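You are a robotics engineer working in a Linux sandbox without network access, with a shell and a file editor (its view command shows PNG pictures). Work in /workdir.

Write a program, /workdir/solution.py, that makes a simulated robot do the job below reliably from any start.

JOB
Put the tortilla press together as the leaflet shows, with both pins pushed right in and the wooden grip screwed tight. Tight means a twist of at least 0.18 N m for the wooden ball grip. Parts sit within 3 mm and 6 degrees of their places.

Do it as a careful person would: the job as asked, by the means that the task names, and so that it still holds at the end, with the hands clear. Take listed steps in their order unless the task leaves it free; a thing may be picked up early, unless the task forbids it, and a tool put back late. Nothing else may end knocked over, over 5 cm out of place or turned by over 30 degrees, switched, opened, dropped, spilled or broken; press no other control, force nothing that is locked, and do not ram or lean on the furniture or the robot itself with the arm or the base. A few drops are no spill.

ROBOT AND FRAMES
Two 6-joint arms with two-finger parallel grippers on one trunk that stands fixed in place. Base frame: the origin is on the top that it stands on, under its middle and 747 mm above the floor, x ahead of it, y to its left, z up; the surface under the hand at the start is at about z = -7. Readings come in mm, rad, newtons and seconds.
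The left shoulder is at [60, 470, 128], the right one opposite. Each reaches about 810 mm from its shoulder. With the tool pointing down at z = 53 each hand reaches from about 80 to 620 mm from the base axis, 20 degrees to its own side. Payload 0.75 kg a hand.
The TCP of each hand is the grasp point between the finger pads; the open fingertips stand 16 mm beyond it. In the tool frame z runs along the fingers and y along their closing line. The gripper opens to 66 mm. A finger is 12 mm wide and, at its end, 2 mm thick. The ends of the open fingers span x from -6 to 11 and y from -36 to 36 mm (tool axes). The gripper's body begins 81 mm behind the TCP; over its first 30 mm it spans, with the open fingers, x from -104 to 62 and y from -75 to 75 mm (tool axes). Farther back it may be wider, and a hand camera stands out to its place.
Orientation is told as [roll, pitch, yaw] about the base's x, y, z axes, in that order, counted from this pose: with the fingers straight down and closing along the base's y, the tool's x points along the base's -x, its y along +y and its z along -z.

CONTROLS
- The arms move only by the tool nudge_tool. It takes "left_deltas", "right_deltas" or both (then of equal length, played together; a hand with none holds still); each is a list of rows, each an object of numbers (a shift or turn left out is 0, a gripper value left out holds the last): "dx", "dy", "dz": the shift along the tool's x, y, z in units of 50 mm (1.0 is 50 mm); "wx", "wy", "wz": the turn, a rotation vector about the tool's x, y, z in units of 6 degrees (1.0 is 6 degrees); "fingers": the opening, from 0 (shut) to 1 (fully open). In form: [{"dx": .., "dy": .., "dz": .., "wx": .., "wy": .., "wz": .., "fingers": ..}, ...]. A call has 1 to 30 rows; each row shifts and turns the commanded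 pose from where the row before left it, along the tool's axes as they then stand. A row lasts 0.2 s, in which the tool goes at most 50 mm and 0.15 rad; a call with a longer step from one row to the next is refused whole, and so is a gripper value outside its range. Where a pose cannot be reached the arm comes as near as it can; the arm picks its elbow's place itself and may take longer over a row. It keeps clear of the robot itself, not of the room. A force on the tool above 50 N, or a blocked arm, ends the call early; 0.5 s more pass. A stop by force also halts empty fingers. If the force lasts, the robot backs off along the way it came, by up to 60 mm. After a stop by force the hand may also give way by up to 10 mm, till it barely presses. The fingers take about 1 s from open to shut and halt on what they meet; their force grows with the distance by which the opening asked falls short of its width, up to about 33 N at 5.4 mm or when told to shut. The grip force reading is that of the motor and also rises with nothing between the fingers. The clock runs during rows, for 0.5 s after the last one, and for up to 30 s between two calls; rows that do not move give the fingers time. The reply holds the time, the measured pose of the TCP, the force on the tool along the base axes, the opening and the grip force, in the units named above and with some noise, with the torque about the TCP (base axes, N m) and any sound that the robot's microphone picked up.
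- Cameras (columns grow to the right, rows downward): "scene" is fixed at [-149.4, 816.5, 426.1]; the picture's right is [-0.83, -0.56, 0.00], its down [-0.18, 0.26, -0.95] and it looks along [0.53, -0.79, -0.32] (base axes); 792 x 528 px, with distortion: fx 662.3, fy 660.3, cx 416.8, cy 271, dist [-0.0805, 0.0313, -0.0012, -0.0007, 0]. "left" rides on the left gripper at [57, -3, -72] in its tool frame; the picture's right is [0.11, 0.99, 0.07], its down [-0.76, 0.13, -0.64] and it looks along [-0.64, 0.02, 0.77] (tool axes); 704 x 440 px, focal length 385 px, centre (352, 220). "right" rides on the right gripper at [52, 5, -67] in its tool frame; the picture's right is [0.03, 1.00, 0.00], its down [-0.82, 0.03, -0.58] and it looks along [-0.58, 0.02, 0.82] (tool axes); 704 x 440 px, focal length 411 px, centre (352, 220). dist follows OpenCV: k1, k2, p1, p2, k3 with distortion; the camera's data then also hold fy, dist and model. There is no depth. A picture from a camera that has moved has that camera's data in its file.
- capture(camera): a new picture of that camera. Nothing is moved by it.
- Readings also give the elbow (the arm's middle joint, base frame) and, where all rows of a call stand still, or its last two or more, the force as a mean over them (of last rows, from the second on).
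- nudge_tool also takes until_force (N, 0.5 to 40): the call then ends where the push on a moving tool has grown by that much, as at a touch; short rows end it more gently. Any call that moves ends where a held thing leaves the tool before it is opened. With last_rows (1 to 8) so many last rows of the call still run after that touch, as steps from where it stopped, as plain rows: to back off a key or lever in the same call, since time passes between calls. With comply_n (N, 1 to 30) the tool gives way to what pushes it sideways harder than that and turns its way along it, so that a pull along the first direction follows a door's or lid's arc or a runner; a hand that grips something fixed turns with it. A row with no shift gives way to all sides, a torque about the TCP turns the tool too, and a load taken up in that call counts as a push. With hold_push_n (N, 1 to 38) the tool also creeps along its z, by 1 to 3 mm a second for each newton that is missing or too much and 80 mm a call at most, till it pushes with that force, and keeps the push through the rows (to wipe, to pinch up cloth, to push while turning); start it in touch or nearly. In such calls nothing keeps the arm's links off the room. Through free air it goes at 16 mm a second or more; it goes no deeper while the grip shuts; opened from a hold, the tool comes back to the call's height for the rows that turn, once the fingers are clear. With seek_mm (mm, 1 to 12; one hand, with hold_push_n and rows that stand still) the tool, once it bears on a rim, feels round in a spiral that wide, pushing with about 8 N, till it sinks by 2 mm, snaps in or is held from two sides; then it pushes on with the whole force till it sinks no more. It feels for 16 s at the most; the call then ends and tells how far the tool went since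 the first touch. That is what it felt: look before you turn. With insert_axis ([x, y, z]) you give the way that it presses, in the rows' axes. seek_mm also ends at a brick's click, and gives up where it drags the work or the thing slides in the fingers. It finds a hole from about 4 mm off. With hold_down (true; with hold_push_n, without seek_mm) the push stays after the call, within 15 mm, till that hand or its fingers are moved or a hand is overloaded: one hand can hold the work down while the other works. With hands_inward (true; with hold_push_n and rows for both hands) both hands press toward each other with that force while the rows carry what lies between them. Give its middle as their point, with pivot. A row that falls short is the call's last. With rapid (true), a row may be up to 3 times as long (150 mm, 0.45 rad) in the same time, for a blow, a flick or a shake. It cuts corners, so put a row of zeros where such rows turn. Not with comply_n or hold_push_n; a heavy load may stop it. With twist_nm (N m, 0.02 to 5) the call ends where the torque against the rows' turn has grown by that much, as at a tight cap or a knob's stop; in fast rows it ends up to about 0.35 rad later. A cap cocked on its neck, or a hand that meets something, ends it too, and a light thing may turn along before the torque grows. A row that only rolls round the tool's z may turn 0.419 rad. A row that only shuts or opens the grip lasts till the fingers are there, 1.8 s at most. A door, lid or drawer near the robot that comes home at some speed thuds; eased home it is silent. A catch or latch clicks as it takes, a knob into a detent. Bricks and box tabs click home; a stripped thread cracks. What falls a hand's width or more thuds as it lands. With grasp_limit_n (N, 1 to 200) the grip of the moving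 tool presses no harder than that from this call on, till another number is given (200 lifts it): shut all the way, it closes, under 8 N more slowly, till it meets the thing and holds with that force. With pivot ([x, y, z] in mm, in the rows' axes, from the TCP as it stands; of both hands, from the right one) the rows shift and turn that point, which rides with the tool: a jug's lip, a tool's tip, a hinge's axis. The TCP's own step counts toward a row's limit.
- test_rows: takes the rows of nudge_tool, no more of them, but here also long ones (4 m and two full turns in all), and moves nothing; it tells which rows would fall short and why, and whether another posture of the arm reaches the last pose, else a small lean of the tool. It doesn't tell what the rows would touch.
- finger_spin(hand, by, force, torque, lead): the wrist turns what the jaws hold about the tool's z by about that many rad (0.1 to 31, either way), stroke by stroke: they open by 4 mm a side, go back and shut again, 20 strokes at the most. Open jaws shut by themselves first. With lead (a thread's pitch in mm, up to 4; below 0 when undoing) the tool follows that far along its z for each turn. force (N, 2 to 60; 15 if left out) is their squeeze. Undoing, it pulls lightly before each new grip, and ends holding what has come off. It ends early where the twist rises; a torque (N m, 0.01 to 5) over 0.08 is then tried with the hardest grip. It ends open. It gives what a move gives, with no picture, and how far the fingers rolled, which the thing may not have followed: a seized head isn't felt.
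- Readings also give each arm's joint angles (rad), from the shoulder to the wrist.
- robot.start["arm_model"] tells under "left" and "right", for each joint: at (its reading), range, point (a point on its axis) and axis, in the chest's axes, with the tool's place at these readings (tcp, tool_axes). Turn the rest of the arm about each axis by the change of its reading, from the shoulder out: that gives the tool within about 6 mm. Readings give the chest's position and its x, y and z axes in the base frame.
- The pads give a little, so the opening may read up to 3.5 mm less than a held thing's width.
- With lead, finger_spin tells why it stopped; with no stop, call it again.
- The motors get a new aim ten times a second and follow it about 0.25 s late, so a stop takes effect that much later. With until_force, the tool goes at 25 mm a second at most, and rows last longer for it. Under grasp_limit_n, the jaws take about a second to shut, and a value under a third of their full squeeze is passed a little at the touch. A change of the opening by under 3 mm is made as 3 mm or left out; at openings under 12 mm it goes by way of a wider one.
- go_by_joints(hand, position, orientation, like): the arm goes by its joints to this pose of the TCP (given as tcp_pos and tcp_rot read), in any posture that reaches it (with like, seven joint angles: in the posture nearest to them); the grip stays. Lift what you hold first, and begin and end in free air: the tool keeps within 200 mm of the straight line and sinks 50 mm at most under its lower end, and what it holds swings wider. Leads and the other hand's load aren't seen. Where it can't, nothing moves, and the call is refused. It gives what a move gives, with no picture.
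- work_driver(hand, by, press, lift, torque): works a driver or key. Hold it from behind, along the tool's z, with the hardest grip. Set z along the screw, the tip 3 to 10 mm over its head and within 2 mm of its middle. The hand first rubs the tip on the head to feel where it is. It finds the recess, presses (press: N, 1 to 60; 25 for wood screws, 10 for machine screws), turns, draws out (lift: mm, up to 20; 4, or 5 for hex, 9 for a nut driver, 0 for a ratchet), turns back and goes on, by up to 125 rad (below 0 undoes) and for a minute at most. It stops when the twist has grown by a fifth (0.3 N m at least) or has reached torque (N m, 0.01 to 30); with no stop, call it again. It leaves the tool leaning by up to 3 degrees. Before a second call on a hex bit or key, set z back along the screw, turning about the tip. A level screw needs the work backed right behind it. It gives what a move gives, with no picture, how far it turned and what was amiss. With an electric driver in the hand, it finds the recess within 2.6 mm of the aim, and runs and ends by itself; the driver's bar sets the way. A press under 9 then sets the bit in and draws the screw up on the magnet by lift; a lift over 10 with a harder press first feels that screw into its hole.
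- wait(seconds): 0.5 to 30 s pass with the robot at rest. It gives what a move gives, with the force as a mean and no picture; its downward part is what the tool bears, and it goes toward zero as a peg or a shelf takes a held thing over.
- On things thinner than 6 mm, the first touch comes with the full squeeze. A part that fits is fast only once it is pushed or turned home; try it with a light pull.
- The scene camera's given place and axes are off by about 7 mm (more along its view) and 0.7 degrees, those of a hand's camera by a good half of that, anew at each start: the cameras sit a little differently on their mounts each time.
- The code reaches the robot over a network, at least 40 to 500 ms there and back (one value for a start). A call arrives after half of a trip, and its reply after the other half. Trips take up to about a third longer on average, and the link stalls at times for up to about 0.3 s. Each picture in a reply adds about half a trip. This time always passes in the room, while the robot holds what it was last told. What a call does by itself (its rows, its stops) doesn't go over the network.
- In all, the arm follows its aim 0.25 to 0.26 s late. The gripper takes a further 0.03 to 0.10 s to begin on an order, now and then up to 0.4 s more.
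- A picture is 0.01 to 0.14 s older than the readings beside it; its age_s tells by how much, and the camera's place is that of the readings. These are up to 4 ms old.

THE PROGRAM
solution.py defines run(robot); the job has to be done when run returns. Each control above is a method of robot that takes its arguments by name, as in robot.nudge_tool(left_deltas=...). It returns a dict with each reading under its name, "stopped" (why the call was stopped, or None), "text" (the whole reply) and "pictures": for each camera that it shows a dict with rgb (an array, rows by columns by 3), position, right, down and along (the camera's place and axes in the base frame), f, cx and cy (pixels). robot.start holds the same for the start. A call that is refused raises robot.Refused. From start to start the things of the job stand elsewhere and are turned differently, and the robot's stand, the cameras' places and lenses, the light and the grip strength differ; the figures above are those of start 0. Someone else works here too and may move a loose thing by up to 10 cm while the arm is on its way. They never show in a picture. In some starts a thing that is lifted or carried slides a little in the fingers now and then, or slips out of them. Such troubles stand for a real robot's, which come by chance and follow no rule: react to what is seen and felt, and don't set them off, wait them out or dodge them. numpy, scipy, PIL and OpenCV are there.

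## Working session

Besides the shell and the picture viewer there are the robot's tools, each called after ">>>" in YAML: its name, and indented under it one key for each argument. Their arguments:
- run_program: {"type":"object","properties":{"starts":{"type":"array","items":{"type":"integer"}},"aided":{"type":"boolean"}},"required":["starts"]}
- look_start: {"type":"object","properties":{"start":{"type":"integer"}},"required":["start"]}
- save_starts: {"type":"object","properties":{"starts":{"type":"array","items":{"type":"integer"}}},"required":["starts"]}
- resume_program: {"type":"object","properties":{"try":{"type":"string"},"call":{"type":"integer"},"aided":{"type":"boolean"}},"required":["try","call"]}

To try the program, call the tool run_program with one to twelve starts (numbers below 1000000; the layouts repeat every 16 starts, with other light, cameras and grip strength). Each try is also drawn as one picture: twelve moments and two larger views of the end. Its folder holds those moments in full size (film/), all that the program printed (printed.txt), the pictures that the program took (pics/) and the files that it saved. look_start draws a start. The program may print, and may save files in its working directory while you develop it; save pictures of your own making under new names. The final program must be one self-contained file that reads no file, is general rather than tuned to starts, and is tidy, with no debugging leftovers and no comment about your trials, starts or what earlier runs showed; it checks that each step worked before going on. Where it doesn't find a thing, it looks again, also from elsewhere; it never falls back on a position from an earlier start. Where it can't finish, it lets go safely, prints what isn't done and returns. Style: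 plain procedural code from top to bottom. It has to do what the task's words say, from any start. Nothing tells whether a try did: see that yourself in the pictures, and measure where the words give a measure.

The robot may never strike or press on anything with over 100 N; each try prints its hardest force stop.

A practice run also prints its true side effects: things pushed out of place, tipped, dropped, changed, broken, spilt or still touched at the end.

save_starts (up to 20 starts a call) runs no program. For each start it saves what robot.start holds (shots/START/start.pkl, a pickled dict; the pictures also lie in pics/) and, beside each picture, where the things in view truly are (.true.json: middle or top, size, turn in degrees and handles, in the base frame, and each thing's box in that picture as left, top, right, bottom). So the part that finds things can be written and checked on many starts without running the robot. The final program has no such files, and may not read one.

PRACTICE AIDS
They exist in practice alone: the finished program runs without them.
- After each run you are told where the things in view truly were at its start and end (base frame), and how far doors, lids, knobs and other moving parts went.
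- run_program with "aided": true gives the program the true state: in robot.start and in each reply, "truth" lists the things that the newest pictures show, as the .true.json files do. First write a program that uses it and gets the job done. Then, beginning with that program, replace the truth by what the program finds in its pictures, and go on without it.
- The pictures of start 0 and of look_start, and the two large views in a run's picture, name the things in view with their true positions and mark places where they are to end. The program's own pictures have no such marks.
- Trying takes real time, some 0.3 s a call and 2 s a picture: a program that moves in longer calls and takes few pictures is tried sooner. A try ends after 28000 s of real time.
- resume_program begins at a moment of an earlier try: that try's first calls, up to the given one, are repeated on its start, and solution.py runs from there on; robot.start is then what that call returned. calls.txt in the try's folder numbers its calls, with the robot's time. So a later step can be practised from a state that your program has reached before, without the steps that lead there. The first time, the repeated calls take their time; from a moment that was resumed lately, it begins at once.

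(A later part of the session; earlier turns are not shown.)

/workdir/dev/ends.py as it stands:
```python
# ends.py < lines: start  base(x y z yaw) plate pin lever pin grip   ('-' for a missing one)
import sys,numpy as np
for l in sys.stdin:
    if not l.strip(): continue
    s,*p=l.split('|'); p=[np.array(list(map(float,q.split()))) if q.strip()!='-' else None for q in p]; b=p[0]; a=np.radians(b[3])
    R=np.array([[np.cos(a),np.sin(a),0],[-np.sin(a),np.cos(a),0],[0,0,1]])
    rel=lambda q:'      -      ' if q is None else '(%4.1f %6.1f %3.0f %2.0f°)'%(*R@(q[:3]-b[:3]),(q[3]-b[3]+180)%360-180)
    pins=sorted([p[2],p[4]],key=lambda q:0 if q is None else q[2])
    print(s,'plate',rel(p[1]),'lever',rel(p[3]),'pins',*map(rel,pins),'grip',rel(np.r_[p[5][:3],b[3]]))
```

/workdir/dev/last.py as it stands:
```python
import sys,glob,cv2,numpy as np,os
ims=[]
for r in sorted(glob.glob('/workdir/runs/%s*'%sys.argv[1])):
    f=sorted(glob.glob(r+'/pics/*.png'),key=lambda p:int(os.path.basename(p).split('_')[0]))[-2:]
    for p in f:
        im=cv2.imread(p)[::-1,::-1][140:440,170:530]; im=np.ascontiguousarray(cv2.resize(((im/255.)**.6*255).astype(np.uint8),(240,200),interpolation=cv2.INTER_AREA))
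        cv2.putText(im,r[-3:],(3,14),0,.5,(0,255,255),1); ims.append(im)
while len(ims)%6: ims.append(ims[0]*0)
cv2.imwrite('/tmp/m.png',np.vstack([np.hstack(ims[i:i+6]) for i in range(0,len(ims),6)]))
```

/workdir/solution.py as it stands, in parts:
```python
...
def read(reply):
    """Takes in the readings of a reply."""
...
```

```bash
cd /workdir; sed -n 1,420p solution.py
```

```text
"""Puts the tortilla press together: top plate, pin, lever, pin, ball grip.

Edge models of the parts are fitted to the pictures of the hand cameras. One Kalman filter
holds the poses of the parts, their size and the errors of both arms and cameras.
Lengths are in mm and angles in rad; a pose is a 4 x 4 matrix in the robot's base frame.
"""
from itertools import product
from operator import itemgetter

import cv2
import numpy as np
from scipy.ndimage import find_objects, maximum_filter
from scipy.spatial import ConvexHull
from scipy.spatial.transform import Rotation

X, Y, Z = np.eye(3)
ZERO = np.zeros(3)
DEG = np.pi / 180
HANDS = ("left", "right")
OTHER = {"left": "right", "right": "left"}
SIDE = {"left": 1, "right": -1}
PINS = ("first pin", "second pin")
PARTS = ("base", "plate", "lever", "grip") + PINS
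STEPS = ("plate", "first pin", "lever", "second pin", "grip")
OWNER = {"base": "right", "plate": "left", "lever": "right", "grip": "left",
         "first pin": "right", "second pin": "right"}
ATTEMPTS = 20

W = {}  # all that the program knows at the moment; filled by begin()


class Setback(Exception):
    """A step hasn't worked, and has to be begun anew."""


# ---------------------------------------------------------------- poses

def unit(v):
    return v / (np.linalg.norm(v, axis=-1, keepdims=True) + 1e-12)


def length(v):
    return float(np.linalg.norm(v))


def wrap(angle):
    return (angle + np.pi) % (2 * np.pi) - np.pi


def heading(v):
    return np.arctan2(v[1], v[0])


def pose(shift=ZERO, rotation=ZERO):
    T = np.eye(4)
    T[:3, :3] = cv2.Rodrigues(np.array(rotation, float))[0]
    T[:3, 3] = shift
    return T


def turn(rotation):
    return pose(ZERO, rotation)


def inv(T):
    return np.linalg.inv(T)


def apply(T, points):
    return np.asarray(points) @ T[:3, :3].T + T[:3, 3]


def rotation_of(T):
    return Rotation.from_matrix(T[:3, :3]).as_rotvec()


def raised(T, height):
    return pose(height * Z) @ T


# ---------------------------------------------------------------- shapes of the parts
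# A solid is (edges, planes). An edge row holds a point, its tangent, and for the contour of a
# round body its signed radius and taper. A plane row holds an outward normal and an offset.

def spread(a, b, gap):
    count = max(2, round(abs(b - a) / gap))
    return a + (b - a) * (np.arange(count) + 0.5) / count


def line(a, b, gap):
    a, b = np.array(a, float), np.array(b, float)
    return np.array([[*(a + t * (b - a)), *unit(b - a), 0, 0]
                     for t in spread(0, 1, gap / length(b - a))])


def box(low, high, gap=3.0):
    low, high = np.array(low, float), np.array(high, float)
    corners = [np.where([i & 1, i & 2, i & 4], high, low) for i in range(8)]
    edges = [line(corners[i], corners[i | bit], gap)
             for i in range(8) for bit in (1, 2, 4) if not i & bit]
    return np.vstack(edges), np.vstack([np.c_[np.eye(3), high], np.c_[-np.eye(3), -low]])


def ring(axis, centre, radius, gap=2.0):
    angles = spread(0, 2 * np.pi, gap / radius)[:, None]
    out = np.cos(angles) * np.roll(axis, 1) + np.sin(angles) * np.roll(axis, 2)
    return np.c_[centre + radius * out, np.cross(axis, out), 0 * out[:, :2]], np.zeros((0, 4))


def cone(axis, centre, ends, radii, gap=2.0, rims=(0, 1)):
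    centre = np.array(centre, float)
    taper = (radii[1] - radii[0]) / (ends[1] - ends[0])
    edges = [ring(axis, centre + axis * ends[i], radii[i], gap)[0] for i in rims]
    edges += [[[*(centre + axis * t), *axis, side * (radii[0] + taper * (t - ends[0])), taper]]
              for t in spread(*ends, gap) for side in (1, -1)]
    facets = 48 if radii[0] > 30 else 16
    normals = ring(axis, ZERO, 1.0, 2 * np.pi / facets)[0][:, :3] - taper * axis
    offsets = normals @ (centre + axis * ends[0]) + radii[0] * np.cos(np.pi / facets)
    lids = [[*axis, centre @ axis + ends[1]], [*-axis, -centre @ axis - ends[0]]]
    return np.vstack(edges), np.vstack([np.c_[normals, offsets] / np.hypot(1, taper), lids])


def fillet(axis, centre, radius, tapers):
    """The contour of the rounded edge between two cones."""
    return np.array([[*centre, *axis, side * radius, taper]
                     for taper in spread(*tapers, 0.05) for side in (1, -1)]), np.zeros((0, 4))


def shape(*solids):
    return {"edges": np.vstack([edges for edges, _ in solids]),
            "hulls": [planes for _, planes in solids if len(planes)]}


# The base's y runs from its tall ears to its low ears; the pins go in from its +x side.
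LOW_HINGE = np.array([0, 97.2, 28.6])
TALL_HINGE = np.array([0, -97.3, 53.6])
EAR_FACE = 23.1
KNUCKLE = np.array([0, 97.3, 8.9])
BAR_MIDDLE = np.array([0, 102.7, -2.15])
STUD_TOP = np.array([0, 201.9, 16.0])
PIN_TIP = np.array([54.1, 0, 0])
PIN_SHOULDER = 9.1
BOSS_TOP = 5.3
EYE = {"plate": KNUCKLE, "lever": ZERO}
HINGE = {"plate": LOW_HINGE, "lever": TALL_HINGE, "first pin": LOW_HINGE, "second pin": TALL_HINGE}


def base_shape():
    solids = [cone(Z, ZERO, (11.5, 18.7), (81, 81), 5),
              box((-22.8, 70, 10.2), (22.8, 111.8, 17.6)),
              box((-22.8, -111.8, 10.2), (22.8, -70, 17.6)),
              box((-14, 107.2, 16), (14, 111.3, 28.3)),
              box((-9.2, -111.4, 16), (9.2, -107.5, 53.2))]
    for hinge, inner in ((LOW_HINGE, 13.5), (TALL_HINGE, 8.7)):
        for a, b in ((inner, EAR_FACE), (-EAR_FACE, -inner)):
            edges, planes = cone(X, hinge, (a, b), (8.75, 8.75))
            solids.append((edges[edges[:, 2] > hinge[2] - 0.01], planes))
            edges, planes = box((a, hinge[1] - 8.75, 16), (b, hinge[1] + 8.75, hinge[2]), 2.5)
            solids.append((edges[edges[:, 5] > 0.5], planes))
        solids += [ring(X, hinge + x * X, 4.25, 1.2) for x in (EAR_FACE, inner)]
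        solids.append(cone(X, hinge, (-25.3, -EAR_FACE), (7.1, 7.1), rims=(0,)))
    return shape(*solids)


PIN_SHAPE = shape(cone(X, ZERO, (-9.1, -7.6), (7.5, 8.85)),
                  cone(X, ZERO, (-7.6, PIN_SHOULDER), (8.85, 8.85), 1.2, rims=(1,)),
                  cone(X, ZERO, (PIN_SHOULDER, 50.5), (3.02, 3.02), rims=()),
                  fillet(X, 50.5 * X, 3.02, (-0.15, -0.55)),
                  cone(X, ZERO, (50.5, PIN_TIP[0]), (3.02, 1.1), 1.2, rims=(1,)))
SHAPES = {
    "base": base_shape(),
    "plate": shape(cone(Z, ZERO, (0, 4.2), (79, 79), 5, rims=(1,)),
                   cone(Z, ZERO, (4.2, 6.8), (79, 76.4), 5, rims=(1,)),
                   box((-5.6, -65.7, 6.8), (5.6, 71.1, 24.2), 4),
                   box((-12, 67.6, 3.8), (12, 92, 14.2)),
                   cone(X, KNUCKLE, (-12.2, 12.2), (8.7, 8.7)),
                   ring(X, KNUCKLE + 12.2 * X, 4.1, 1.5), ring(X, KNUCKLE - 12.2 * X, 4.1, 1.5)),
    "lever": shape(box((-6.6, 5, -8.6), (6.6, 193, 4.3), 5),
                   cone(X, ZERO, (-7.6, 7.6), (8.7, 8.7)),
                   ring(X, 7.6 * X, 4.1, 1.5), ring(X, -7.6 * X, 4.1, 1.5),
                   cone(Z, STUD_TOP * Y, (-8.8, BOSS_TOP), (12.2, 12.2)),
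                   cone(Z, STUD_TOP * Y, (BOSS_TOP, STUD_TOP[2]), (2.6, 2.6), 1.5)),
    "grip": shape(cone(Z, ZERO, (0, 13.1), (10.6, 10.6)), ring(Z, ZERO, 3.8),
                  cone(Z, ZERO, (13.1, 17.2), (10.6, 15.8), rims=(1,)),
                  cone(Z, ZERO, (17.2, 29.3), (15.8, 15.8), rims=()),
                  cone(Z, ZERO, (29.3, 34.6), (15.8, 13))),
    "first pin": PIN_SHAPE,
    "second pin": PIN_SHAPE,
}

# One finger in the tool's axes, with y counted outward from its pad.
FINGER_EDGES = np.vstack([line((-2.6, 0.3, 13), (-14.7, 3.6, -21.7), 1.5),
                          line((-0.6, 0, 16.3), (5.7, 0, 16.5), 0.7),
                          line((9.3, 2.7, 13.3), (15, 15, -15.3), 1.3)])
FINGER_BODIES = (np.array([(-1.4, 0, 16.3), (6.5, 0, 16.5), (7, 1.5, 16), (-26, 6.6, -54),
                           (16.4, 17.8, -22), (16.4, 4, -22), (16, 24, -30), (-26, 34, -54)]),
                 np.array([(16, 6, -30), (16, 24, -30), (10, 32, -40), (-10, 44, -54),
                           (-24, 8, -54), (18, 26, -50), (18, 7, -50)]))


def both_fingers(points, opening):
    return [(points + opening / 2 * Y) * [1, side, 1] for side in (1, -1)]


def outline(edges, eye):
    """The points and tangents of the edges, with the contours as they appear from eye."""
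    points, tangents = edges[:, :3].copy(), edges[:, 3:6].copy()
    real = np.ones(len(edges), bool)
    i = np.flatnonzero(edges[:, 6])
    axis, radius, taper = tangents[i], edges[i, 6:7], edges[i, 7:8]
    along = ((eye - points[i]) * axis).sum(1, keepdims=True)
    across = eye - points[i] - along * axis
    cos = (abs(radius) + taper * along) / (np.linalg.norm(across, axis=1, keepdims=True) + 1e-9)
    real[i] = abs(cos[:, 0]) < 0.98
    cos, across = cos.clip(-1, 1), unit(across)
    out = cos * across + np.sign(radius) * np.sqrt(1 - cos ** 2) * np.cross(axis, across)
    points[i] += abs(radius) * out
    tangents[i] = axis + taper * out
    return points[real], tangents[real]


def hidden(hulls, eye, points, grow=-0.15):
    """Which points lie in or behind one of the convex hulls."""
    result = np.zeros(len(points), bool)
    for planes in hulls:
        rate = (points - eye) @ planes[:, :3].T
        rate[abs(rate) < 1e-9] = 1e-9
        t = (planes[:, 3] + grow - planes[:, :3] @ eye) / rate
        enter = np.where(rate < 0, t, 0).max(1, initial=0)
        result |= enter < np.where(rate > 0, t, 1).min(1, initial=1)
    return result


# ---------------------------------------------------------------- the arms

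SHOULDER = {hand: np.array([60, 470 * SIDE[hand], 128.0]) for hand in HANDS}
UPPER_ARM = np.array([59.55, 0, 300])
FOREARM = 300.0
HAND_LENGTH = 199.8
JOINT_LOW = np.array([-2.0, -0.8, 0.55, -2.9, 0.25, -2.95])
JOINT_HIGH = np.array([2.0, 1.17, 2.9, 2.9, 2.12, 2.95])
JOINT_SAG = np.array([0, 0.012, 0, 0, 0, 0])
JOINT_LAG = np.array([0.005, 0.0125, 0.0075, 0.004, 0.005, 0.006])


def chain(hand, q):
    """The tool's pose at these joint angles, and each joint's twist about the origin."""
    waist = turn(q[0] * Z)
    upper = waist @ turn(q[1] * Y)
    fore = upper @ pose(UPPER_ARM, q[2] * Y) @ turn(q[3] * Z)
    wrist = fore @ pose(FOREARM * Z, q[4] * Y)
    joints = ((waist, 2), (upper, 1), (upper @ pose(UPPER_ARM), 1), (fore, 2), (wrist, 1), (wrist, 2))
    points = np.array([T[:3, 3] for T, _ in joints]) + SHOULDER[hand]
    axes = np.array([T[:3, i] for T, i in joints])
    tool = pose(SHOULDER[hand]) @ wrist @ pose(HAND_LENGTH * Z, q[5] * Z)
    return tool, np.c_[np.cross(points, axes), axes].T


def solve_arm(hand, tool):
    """The joint angles for this pose; out of reach they leave the elbow straight."""
    wrist = apply(tool, -HAND_LENGTH * Z) - SHOULDER[hand]
    upper, crook = length(UPPER_ARM), np.arctan2(UPPER_ARM[0], UPPER_ARM[2])
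    cos = (wrist @ wrist - upper ** 2 - FOREARM ** 2) / (2 * upper * FOREARM)
    bend = np.arccos(np.clip(cos, -1, 1))
    lean = (np.arctan2(length(wrist[:2]), wrist[2]) - crook
            - np.arctan2(FOREARM * np.sin(bend), upper + FOREARM * np.cos(bend)))
    M = (turn(heading(wrist) * Z) @ turn((lean + bend + crook) * Y)).T @ tool
    return np.array([heading(wrist), lean, bend + crook, np.arctan2(M[1, 2], M[0, 2]),
                     np.arccos(np.clip(M[2, 2], -1, 1)), np.arctan2(M[2, 1], -M[2, 0])])


def joints_for(hand, goal):
    """The joint readings at which the tool truly is at goal."""
    est = W["est"]
    return solve_arm(hand, inv(est[hand + " foot"]) @ goal @ inv(est[hand])) - est[hand + " joints"]


def joint_margin(hand, *goals):
    q = np.array([joints_for(hand, goal) for goal in goals])
    return min((q - JOINT_LOW).min(), (JOINT_HIGH - q).min())


# ---------------------------------------------------------------- the filter

NODES = [hand + end for hand in HANDS for end in (" foot", " joints", "", " camera")] + list(PARTS)
SLOT = {name: slice(6 * i, 6 * i + 6) for i, name in enumerate(NODES)}
STATES = 6 * len(NODES) + 1  # the last one is the size of the parts
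WANDER = np.array([1.0, 1.0, 1.0, 0.004, 0.004, 0.004])  # what the joint offsets don't explain


def size():
    return W["est"]["size"]


def place(name, est, joints):
    """The pose of a node, and how each of the filter's states would twist it."""
    if name in HANDS:
        foot, basis = place(name + " foot", est, joints)
        tool, basis[:, SLOT[name + " joints"]] = chain(name, joints[name] + est[name + " joints"])
        T = foot @ tool
    elif W["parent"].get(name):
        T, basis = place(W["parent"][name], est, joints)
    else:
        T, basis = np.eye(4), np.zeros((6, STATES))
    T = T @ est[name]
    R = T[:3, :3]
    basis[:, SLOT[name]] = np.block([[R, np.cross(T[:3, 3], R.T).T], [0 * R, R]])
    return T, basis


def where(name):
    return place(name, W["est"], W["joints"])[0]


def spot(name, point):
    """Where a point of a part's model is."""
    return apply(where(name), size() * np.array(point))


def corrected(est, change):
    new = {"size": est["size"] * (1 + change[-1])}
    for name in est.keys() - {"size"}:
        step = change[SLOT[name]]
        new[name] = est[name] + step if est[name].ndim == 1 else est[name] @ pose(step[:3], step[3:])
    return new


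def loosen(name, shift, rotation):
    """Makes a pose less certain, along and about its own axes."""
    W["cov"][SLOT[name], SLOT[name]] += np.diag(np.r_[shift + ZERO, rotation + ZERO] ** 2)


def assume(name, value, shift, rotation, parent=None):
    W["est"][name], W["parent"][name] = value, parent
    W["cov"][SLOT[name], :] = W["cov"][:, SLOT[name]] = 0
    loosen(name, shift, rotation)


def attach(name, parent):
    """From now on the part rides with parent; with None it lies still."""
    T, before = place(name, W["est"], W["joints"])
    W["est"][name], W["parent"][name] = (inv(where(parent)) @ T if parent else T), parent
    after = place(name, W["est"], W["joints"])[1]
    change = np.eye(STATES)
    change[SLOT[name]] += np.linalg.solve(after[:, SLOT[name]], before - after)
    W["cov"] = change @ W["cov"] @ change.T


def weigh(jacobian, misfit, weight):
    """The change of the states, and their covariance, after these measurements."""
    cov = np.linalg.solve(np.eye(STATES) + W["cov"] @ (jacobian.T * weight) @ jacobian, W["cov"])
    return cov @ (jacobian.T @ (weight * misfit)), (cov + cov.T) / 2


def read(reply):
    """Takes in the readings of a reply."""
    W["reply"] = reply
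    for hand in HANDS:
        tool = pose(reply[hand + "_tcp_pos"],
                    Rotation.from_euler("xyz", reply[hand + "_tcp_rot"]).as_rotvec())
        q = solve_arm(hand, tool @ turn(np.pi * Y))
        keep = np.exp(-length(q - W["joints"].get(hand, q)) / 0.7 - 0.01)
        W["joints"] = {**W["joints"], hand: q}
        W["est"][hand] = pose(keep * W["est"][hand][:3, 3], keep * rotation_of(W["est"][hand]))
        W["cov"][SLOT[hand], :] *= keep
        W["cov"][:, SLOT[hand]] *= keep
        loosen(hand, *np.split(WANDER * np.sqrt(1 - keep ** 2), 2))
    return reply


def opening(hand):
    return W["reply"][hand + "_opening"]


def begin(robot):
    W.update(robot=robot, est={"size": 1.03}, parent={}, joints={}, colours={}, held={}, fitted=set(),
             cov=np.zeros((STATES, STATES)), rounds=0, lead={hand: -JOINT_SAG for hand in HANDS})
    W["cov"][-1, -1] = 0.04 ** 2
    for hand in HANDS:
        assume(hand + " foot", np.eye(4), 5, 0.003)
        assume(hand + " joints", np.array([0, 0, 0, 0, 0.02, 0]), 0.012, (0.035, 0.035, 0.045))
        assume(hand, np.eye(4), WANDER[:3], WANDER[3:])
    read(robot.start)
    W["aim"] = dict(W["joints"])
    for hand in HANDS:
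        picture = robot.start["pictures"][hand]
        axes = np.array([picture["right"], picture["down"], picture["along"]]).T
        mount = inv(chain(hand, W["joints"][hand])[0]) @ pose(picture["position"], rotation_of(axes))
        assume(hand + " camera", mount, (2.5, 2.5, 5), 0.005, hand)


# ---------------------------------------------------------------- seeing

CONTRASTS = np.array([[1 / 3, 1 / 3, 1 / 3], [-3, 3, 0], [0, 2, -2]], np.float32)
BINS = 8


def project(shot, camera, points):
    local = (points - camera[:3, 3]) @ camera[:3, :3]
    return local[..., :2] / np.maximum(local[..., 2:], 1) * shot["f"] + shot["centre"]


def sample(image, pixels):
    return cv2.remap(image, pixels.astype(np.float32), None, cv2.INTER_LINEAR)


def snap(hand):
    """A new picture of a hand's camera, with its edges worked out."""
    picture = W["robot"].capture(camera=hand)["pictures"][hand]
    shot = {"hand": hand, "joints": W["joints"], "opening": {h: opening(h) for h in HANDS},
            "f": picture["f"], "centre": np.array([picture["cx"], picture["cy"]]) - 0.5,
            "rgb": picture["rgb"], "maps": {}}
    rgb = cv2.GaussianBlur(np.float32(picture["rgb"]), (0, 0), 0.8)
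    level = 32 * (cv2.GaussianBlur(rgb, (0, 0), 5) + 14)
    gx = cv2.transform(cv2.Scharr(rgb, cv2.CV_32F, 1, 0) / level, CONTRASTS)
    gy = cv2.transform(cv2.Scharr(rgb, cv2.CV_32F, 0, 1) / level, CONTRASTS)
    xx, xy, yy = (np.einsum("ijk,ijk->ij", a, b) for a, b in ((gx, gx), (gx, gy), (gy, gy)))
    clutter = cv2.GaussianBlur(np.sqrt(xx + yy), (0, 0), 4) ** 2
    shot["tensor"] = np.dstack([xx, xy, yy, clutter])
    fingers = np.zeros(xx.shape, np.uint8)
```

>>> run_program:
  starts: [324,325,326,327,328,329,330,331,332,333,334,335]

```text
start 324: the program ran to its end; ended at 1061 s after 525 calls; force stops 0; side effects: none; picture: runs/053_start324/film.png
truly, at the start (base frame, mm): tortilla press base middle [313.0, 49.0, 42.0], turned -98.0 degrees; press top plate middle [385.0, 271.0, 22.0], turned -33.0 degrees; hinge pin middle [310.0, -325.0, 18.0], turned 162.0 degrees; press lever middle [328.0, -120.0, 28.0], turned 93.0 degrees; hinge pin middle [379.0, -307.0, 18.0], turned -142.0 degrees; wooden ball grip middle [425.0, 436.0, 27.0], turned -163.0 degrees
truly, at the end (base frame, mm): tortilla press base middle [283.0, 41.0, 42.0], turned -92.0 degrees; press top plate middle [297.0, 41.0, 43.0], turned -92.0 degrees; hinge pin middle [387.0, 27.0, 39.0], turned -92.0 degrees; press lever middle [289.0, 42.0, 70.0], turned -91.0 degrees; hinge pin middle [178.0, 33.0, 66.0], turned -92.0 degrees; wooden ball grip middle [395.0, 39.0, 91.0], turned -134.0 degrees; green drying board middle [320.0, 65.0, 11.0], turned -90.0 degrees; tortilla press leaflet middle [592.0, 85.0, 131.0], turned -89.0 degrees
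Setback: the second pin isn't right in.
The tortilla press is put together.

start 325: the program ran to its end; ended at 830 s after 526 calls; force stops 0; side effects: none; picture: runs/053_start325/film.png
truly, at the start (base frame, mm): tortilla press base middle [249.0, -53.0, 37.0], turned -72.0 degrees; press top plate middle [214.0, 124.0, 19.0], turned -81.0 degrees; hinge pin middle [280.0, -339.0, 15.0], turned 6.0 degrees; press lever middle [307.0, -218.0, 25.0], turned 109.0 degrees; hinge pin middle [419.0, -389.0, 15.0], turned 49.0 degrees; wooden ball grip middle [205.0, 316.0, 24.0], turned 22.0 degrees; window sash middle [610.0, 599.0, 572.0], turned to 0.0 degrees (shut 0.0, open 80.0)
truly, at the end (base frame, mm): tortilla press base middle [211.0, 9.0, 37.0], turned -108.0 degrees; press top plate middle [224.0, 3.0, 38.0], turned -108.0 degrees; hinge pin middle [117.0, 29.0, 60.0], turned -108.0 degrees; press lever middle [216.0, 7.0, 63.0], turned -109.0 degrees; hinge pin middle [299.0, -31.0, 35.0], turned -108.0 degrees; wooden ball grip middle [308.0, -24.0, 82.0], turned 174.0 degrees; green drying board middle [257.0, -48.0, 9.0], turned -76.0 degrees
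truly, parts that move: window sash turns from 0 (shut) to 80 (open) degrees: 0 at the start, 0 to 0 on the way, 0 at the end
Setback: the first pin is no longer where it was.
The tortilla press is put together.

start 326: the program ran to its end; ended at 919 s after 517 calls; force stops 0; side effects: none; picture: runs/053_start326/film.png
truly, at the start (base frame, mm): tortilla press base middle [321.0, 100.0, 37.0], turned -77.0 degrees; press top plate middle [384.0, 275.0, 18.0], turned -81.0 degrees; hinge pin middle [311.0, -198.0, 25.0], turned 22.0 degrees; press lever middle [369.0, -94.0, 25.0], turned -100.0 degrees; hinge pin middle [434.0, -198.0, 14.0], turned -114.0 degrees; wooden ball grip middle [320.0, 429.0, 23.0], turned -123.0 degrees; green drying board middle [333.0, 80.0, 8.0], turned -89.0 degrees; tortilla press leaflet middle [600.0, 113.0, 128.0], turned -90.0 degrees
truly, at the end (base frame, mm): tortilla press base middle [288.0, 41.0, 37.0], turned -91.0 degrees; press top plate middle [303.0, 39.0, 38.0], turned -91.0 degrees; hinge pin middle [187.0, 32.0, 61.0], turned -91.0 degrees; press lever middle [294.0, 40.0, 64.0], turned -91.0 degrees; hinge pin middle [389.0, 28.0, 35.0], turned -91.0 degrees; wooden ball grip middle [396.0, 39.0, 84.0], turned 24.0 degrees; green drying board middle [334.0, 81.0, 8.0], turned -89.0 degrees; tortilla press leaflet middle [600.0, 113.0, 128.0], turned -90.0 degrees
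The tortilla press is put together.

start 327: the program ran to its end; ended at 970 s after 513 calls; force stops 0; side effects: none; picture: runs/053_start327/film.png
truly, at the start (base frame, mm): tortilla press base middle [314.0, -23.0, 38.0], turned -80.0 degrees; press top plate middle [271.0, 190.0, 17.0], turned -125.0 degrees; hinge pin middle [389.0, -361.0, 13.0], turned 44.0 degrees; press lever middle [407.0, -179.0, 24.0], turned 119.0 degrees; hinge pin middle [467.0, -354.0, 13.0], turned 98.0 degrees
truly, at the end (base frame, mm): tortilla press base middle [289.0, 19.0, 38.0], turned -114.0 degrees; press top plate middle [302.0, 14.0, 39.0], turned -114.0 degrees; hinge pin middle [380.0, -35.0, 35.0], turned -114.0 degrees; press lever middle [294.0, 17.0, 66.0], turned -114.0 degrees; hinge pin middle [188.0, 52.0, 62.0], turned -114.0 degrees; wooden ball grip middle [392.0, -26.0, 87.0], turned -108.0 degrees; green drying board middle [319.0, -25.0, 6.0], turned -77.0 degrees; tortilla press leaflet middle [578.0, 58.0, 127.0], turned -76.0 degrees
Setback: the second pin isn't right in.
The tortilla press is put together.

start 328: the program ran to its end; ended at 1454 s after 783 calls; force stops 0; side effects: none; picture: runs/053_start328/film.png
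truly, at the start (base frame, mm): tortilla press base middle [327.0, 37.0, 34.0], turned -104.0 degrees; press top plate middle [355.0, 254.0, 15.0], turned 113.0 degrees; hinge pin middle [262.0, -190.0, 12.0], turned 39.0 degrees; press lever middle [339.0, -144.0, 22.0], turned -96.0 degrees; hinge pin middle [386.0, -318.0, 12.0], turned -153.0 degrees; wooden ball grip middle [410.0, 366.0, 21.0], turned -96.0 degrees; green drying board middle [333.0, 22.0, 6.0], turned -93.0 degrees; tortilla press leaflet middle [602.0, 109.0, 126.0], turned -91.0 degrees
truly, at the end (base frame, mm): tortilla press base middle [273.0, 45.0, 34.0], turned -100.0 degrees; press top plate middle [286.0, 44.0, 35.0], turned -101.0 degrees; hinge pin middle [178.0, 52.0, 56.0], turned -100.0 degrees; press lever middle [279.0, 45.0, 59.0], turned -100.0 degrees; hinge pin middle [365.0, 19.0, 31.0], turned -101.0 degrees; wooden ball grip middle [374.0, 29.0, 79.0], turned 57.0 degrees; green drying board middle [334.0, 23.0, 6.0], turned -92.0 degrees; tortilla press leaflet middle [602.0, 109.0, 126.0], turned -91.0 degrees
Setback: the base is nowhere to be seen.
Setback: the base is nowhere to be seen.
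Setback: the base is nowhere to be seen.
Setback: the base is nowhere to be seen.
Setback: the base is nowhere to be seen.
The tortilla press is put together.

start 329: the program ran to its end; ended at 1944 s after 1160 calls; force stops 0; side effects: none; picture: runs/053_start329/film.png
truly, at the start (base frame, mm): tortilla press base middle [274.0, -59.0, 40.0], turned -93.0 degrees; press top plate middle [243.0, 132.0, 21.0], turned -118.0 degrees; hinge pin middle [341.0, -281.0, 18.0], turned -8.0 degrees; press lever middle [319.0, -216.0, 28.0], turned 103.0 degrees; hinge pin middle [391.0, -363.0, 18.0], turned 20.0 degrees; wooden ball grip middle [147.0, 276.0, 27.0], turned 23.0 degrees; window sash middle [641.0, 589.0, 574.0], turned to 0.0 degrees (shut 0.0, open 80.0)
truly, at the end (base frame, mm): tortilla press base middle [226.0, 4.0, 40.0], turned -96.0 degrees; press top plate middle [239.0, 1.0, 41.0], turned -96.0 degrees; hinge pin middle [128.0, 4.0, 63.0], turned -97.0 degrees; press lever middle [231.0, 4.0, 66.0], turned -96.0 degrees; hinge pin middle [321.0, -19.0, 38.0], turned -96.0 degrees; wooden ball grip middle [329.0, -7.0, 86.0], turned -116.0 degrees; green drying board middle [278.0, -57.0, 12.0], turned -77.0 degrees
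truly, parts that move: window sash turns from 0 (shut) to 80 (open) degrees: 0 at the start, 0 to 0 on the way, 0 at the end
Setback: the first pin doesn't go through its hinge.
Setback: the first pin doesn't go through its hinge.
Setback: the second pin doesn't go through its hinge.
The tortilla press is put together.

start 330: the program ran to its end; ended at 1002 s after 631 calls; force stops 0; side effects: none; picture: runs/053_start330/film.png
truly, at the start (base frame, mm): tortilla press base middle [338.0, 78.0, 42.0], turned -89.0 degrees; press top plate middle [343.0, 280.0, 23.0], turned -152.0 degrees; hinge pin middle [360.0, -270.0, 19.0], turned 84.0 degrees; press lever middle [358.0, -130.0, 27.0], turned -99.0 degrees; hinge pin middle [397.0, -254.0, 19.0], turned 84.0 degrees; wooden ball grip middle [443.0, 403.0, 28.0], turned -9.0 degrees; green drying board middle [345.0, 62.0, 12.0], turned -93.0 degrees; tortilla press leaflet middle [612.0, 60.0, 132.0], turned -92.0 degrees
truly, at the end (base frame, mm): tortilla press base middle [299.0, 46.0, 42.0], turned -88.0 degrees; press top plate middle [314.0, 46.0, 43.0], turned -88.0 degrees; hinge pin middle [198.0, 32.0, 66.0], turned -88.0 degrees; press lever middle [305.0, 47.0, 69.0], turned -88.0 degrees; hinge pin middle [401.0, 39.0, 40.0], turned -89.0 degrees; wooden ball grip middle [409.0, 51.0, 90.0], turned 6.0 degrees; green drying board middle [346.0, 63.0, 12.0], turned -93.0 degrees
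The tortilla press is put together.

start 331: the program ran to its end; ended at 987 s after 575 calls; force stops 0; side effects: none; picture: runs/053_start331/film.png
truly, at the start (base frame, mm): tortilla press base middle [288.0, -23.0, 35.0], turned 66.0 degrees; press top plate middle [302.0, 226.0, 15.0], turned 69.0 degrees; hinge pin middle [224.0, -220.0, 11.0], turned -110.0 degrees; press lever middle [244.0, -141.0, 22.0], turned -106.0 degrees; hinge pin middle [299.0, -316.0, 11.0], turned 117.0 degrees; wooden ball grip middle [442.0, 427.0, 12.0], turned 9.0 degrees
truly, at the end (base frame, mm): tortilla press base middle [255.0, 60.0, 35.0], turned -112.0 degrees; press top plate middle [268.0, 54.0, 36.0], turned -111.0 degrees; hinge pin middle [347.0, 12.0, 32.0], turned -112.0 degrees; press lever middle [260.0, 57.0, 63.0], turned -112.0 degrees; hinge pin middle [155.0, 87.0, 59.0], turned -110.0 degrees; wooden ball grip middle [357.0, 19.0, 84.0], turned 31.0 degrees; green drying board middle [269.0, 6.0, 5.0], turned -100.0 degrees; tortilla press leaflet middle [546.0, -30.0, 125.0], turned -102.0 degrees
Setback: the first pin is no longer where it was.
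The tortilla press is put together.

start 332: the program ran to its end; ended at 879 s after 520 calls; force stops 0; side effects: none; picture: runs/053_start332/film.png
truly, at the start (base frame, mm): tortilla press base middle [275.0, -2.0, 39.0], turned 5.0 degrees; press top plate middle [355.0, 244.0, 19.0], turned -6.0 degrees; hinge pin middle [288.0, -336.0, 15.0], turned -176.0 degrees; press lever middle [412.0, -130.0, 19.0], turned -8.0 degrees; hinge pin middle [341.0, -267.0, 16.0], turned 23.0 degrees; wooden ball grip middle [293.0, 379.0, 25.0], turned -1.0 degrees
truly, at the end (base frame, mm): tortilla press base middle [238.0, 53.0, 39.0], turned -89.0 degrees; press top plate middle [252.0, 53.0, 40.0], turned -89.0 degrees; press lever middle [244.0, 52.0, 65.0], turned -90.0 degrees; wooden ball grip middle [346.0, 52.0, 86.0], turned 115.0 degrees; green drying board middle [284.0, 35.0, 9.0], turned -96.0 degrees
The tortilla press is put together.

start 333: the program ran to its end; ended at 1493 s after 691 calls; force stops 0; side effects: none; picture: runs/053_start333/film.png
truly, at the start (base frame, mm): tortilla press base middle [325.0, 74.0, 34.0], turned -82.0 degrees; press top plate middle [335.0, 297.0, 15.0], turned -128.0 degrees; hinge pin middle [323.0, -258.0, 12.0], turned 20.0 degrees; press lever middle [344.0, -106.0, 22.0], turned 85.0 degrees; hinge pin middle [410.0, -282.0, 12.0], turned 66.0 degrees; wooden ball grip middle [393.0, 427.0, 21.0], turned 179.0 degrees; green drying board middle [338.0, 58.0, 6.0], turned -91.0 degrees; tortilla press leaflet middle [609.0, 56.0, 126.0], turned -90.0 degrees
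truly, at the end (base frame, mm): tortilla press base middle [301.0, 50.0, 34.0], turned -87.0 degrees; press top plate middle [315.0, 51.0, 35.0], turned -87.0 degrees; hinge pin middle [398.0, 45.0, 32.0], turned -88.0 degrees; press lever middle [307.0, 51.0, 60.0], turned -86.0 degrees; hinge pin middle [206.0, 33.0, 56.0], turned -87.0 degrees; wooden ball grip middle [405.0, 57.0, 79.0], turned -175.0 degrees; green drying board middle [354.0, 66.0, 6.0], turned -90.0 degrees
Setback: the lever has slipped from the fingers.
The tortilla press is put together.

start 334: the program ran to its end; ended at 1011 s after 599 calls; force stops 0; side effects: none; picture: runs/053_start334/film.png
truly, at the start (base frame, mm): tortilla press base middle [316.0, -7.0, 34.0], turned -104.0 degrees; press top plate middle [406.0, 203.0, 14.0], turned 43.0 degrees; hinge pin middle [298.0, -248.0, 10.0], turned 18.0 degrees; press lever middle [348.0, -127.0, 21.0], turned -97.0 degrees; hinge pin middle [372.0, -312.0, 10.0], turned 133.0 degrees; wooden ball grip middle [466.0, 509.0, 10.0], turned -124.0 degrees; green drying board middle [335.0, 38.0, 4.0], turned -95.0 degrees; tortilla press leaflet middle [605.0, 39.0, 124.0], turned -97.0 degrees
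truly, at the end (base frame, mm): tortilla press base middle [326.0, -14.0, 34.0], turned -116.0 degrees; press top plate middle [338.0, -21.0, 35.0], turned -115.0 degrees; hinge pin middle [413.0, -69.0, 31.0], turned -116.0 degrees; press lever middle [332.0, -16.0, 61.0], turned -116.0 degrees; hinge pin middle [230.0, 21.0, 57.0], turned -116.0 degrees; wooden ball grip middle [426.0, -61.0, 82.0], turned -127.0 degrees; green drying board middle [336.0, 39.0, 4.0], turned -95.0 degrees
The tortilla press is put together.

start 335: the program ran to its end; ended at 1009 s after 598 calls; force stops 0; side effects: none; picture: runs/053_start335/film.png
truly, at the start (base frame, mm): tortilla press base middle [248.0, -79.0, 34.0], turned -61.0 degrees; press top plate middle [242.0, 160.0, 15.0], turned 116.0 degrees; hinge pin middle [335.0, -366.0, 12.0], turned -136.0 degrees; press lever middle [289.0, -224.0, 20.0], turned -90.0 degrees; hinge pin middle [420.0, -307.0, 12.0], turned -25.0 degrees; wooden ball grip middle [281.0, 283.0, 21.0], turned -65.0 degrees; green drying board middle [272.0, -77.0, 6.0], turned -80.0 degrees; tortilla press leaflet middle [539.0, -40.0, 127.0], turned -79.0 degrees
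truly, at the end (base frame, mm): tortilla press base middle [224.0, -20.0, 34.0], turned -87.0 degrees; press top plate middle [238.0, -19.0, 34.0], turned -87.0 degrees; hinge pin middle [132.0, -35.0, 55.0], turned -87.0 degrees; press lever middle [230.0, -18.0, 58.0], turned -86.0 degrees; hinge pin middle [318.0, -25.0, 31.0], turned -88.0 degrees; wooden ball grip middle [325.0, -12.0, 77.0], turned -146.0 degrees; green drying board middle [272.0, -77.0, 6.0], turned -80.0 degrees; tortilla press leaflet middle [539.0, -40.0, 127.0], turned -79.0 degrees
The tortilla press is put together.
```

```bash
cd /workdir/dev; python3 ends.py <<'EOF'
324|283 41 42 -92|297 41 43 -92|387 27 39 -92|289 42 70 -91|178 33 66 -92|395 39 91
325|211 9 37 -108|224 3 38 -108|117 29 60 -108|216 7 63 -109|299 -31 35 -108|308 -24 82
326|288 41 37 -91|303 39 38 -91|187 32 61 -91|294 40 64 -91|389 28 35 -91|396 39 84
327|289 19 38 -114|302 14 39 -114|380 -35 35 -114|294 17 66 -114|188 52 62 -114|392 -26 87
328|273 45 34 -100|286 44 35 -101|178 52 56 -100|279 45 59 -100|365 19 31 -101|374 29 79
329|226 4 40 -96|239 1 41 -96|128 4 63 -97|231 4 66 -96|321 -19 38 -96|329 -7 86
330|299 46 42 -88|314 46 43 -88|198 32 66 -88|305 47 69 -88|401 39 40 -89|409 51 90
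331|255 60 35 -112|268 54 36 -111|347 12 32 -112|260 57 63 -112|155 87 59 -110|357 19 84
332|238 53 39 -89|252 53 40 -89|-|244 52 65 -90|-|346 52 86
333|301 50 34 -87|315 51 35 -87|398 45 32 -88|307 51 60 -86|206 33 56 -87|405 57 79
334|326 -14 34 -116|338 -21 35 -115|413 -69 31 -116|332 -16 61 -116|230 21 57 -116|426 -61 82
335|224 -20 34 -87|238 -19 34 -87|132 -35 55 -87|230 -18 58 -86|318 -25 31 -88|325 -12 77
EOF
python3 last.py 053; diff <(python3 - <<'EOF'
print(open('/workdir/solution.py').read().count('\n'))
EOF
) <(echo 1976)
```

```text
324 plate (-0.5   14.0   1  0°) lever (-1.2    6.0  28  1°) pins (10.4  104.4  -3  0°) (11.7 -104.7  24  0°) grip (-1.9  112.0  49  0°)
325 plate ( 1.7   14.2   1  0°) lever ( 0.4    5.4  26 -1°) pins (10.8   96.1  -2  0°) (10.0  -95.6  23  0°) grip ( 1.4  102.5  45  0°)
326 plate ( 1.7   15.0   1  0°) lever ( 0.9    6.0  27  0°) pins (11.2  101.2  -2  0°) (10.8 -100.8  24  0°) grip ( 0.1  108.0  47  0°)
327 plate (-0.7   13.9   1  0°) lever (-0.2    5.4  28  0°) pins (12.3  105.1  -3  0°) (10.9 -105.7  24  0°) grip (-0.8  112.4  49  0°)
328 plate (-1.3   13.0   1 -1°) lever (-1.0    5.9  25  0°) pins ( 9.6   95.1  -3 -1°) ( 9.6  -94.8  22  0°) grip (-1.8  102.2  45  0°)
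329 plate ( 1.6   13.2   1  0°) lever (-0.5    5.0  26  0°) pins (12.9   96.9  -2  0°) (10.2  -97.5  23 -1°) grip ( 0.2  103.6  46  0°)
330 plate ( 0.5   15.0   1  0°) lever (-0.8    6.0  27  0°) pins (10.6  101.7  -2 -1°) (10.5 -101.4  24  0°) grip (-1.2  110.1  48  0°)
331 plate ( 0.7   14.3   1  1°) lever ( 0.9    5.8  28  0°) pins (10.0  103.3  -3  0°) (12.4 -102.8  24  2°) grip (-0.2  109.9  49  0°)
332 plate ( 0.2   14.0   1  0°) lever ( 1.1    6.0  26 -1°) pins       -             -       grip ( 2.9  108.0  47  0°)
333 plate (-0.3   14.0   1  0°) lever (-0.7    6.0  26  1°) pins (10.1   96.6  -2 -1°) (12.0  -95.8  22  0°) grip (-1.5  104.2  45  0°)
334 plate ( 1.0   13.9   1  1°) lever (-0.8    6.3  27  0°) pins (11.3  102.3  -3  0°) (10.6 -101.6  23  0°) grip (-1.6  110.5  48  0°)
335 plate (-0.3   14.0   0  0°) lever (-1.7    6.1  24  1°) pins ( 9.9   93.6  -3 -1°) (10.2  -92.7  21  0°) grip (-2.7  101.3  43  0°)
```

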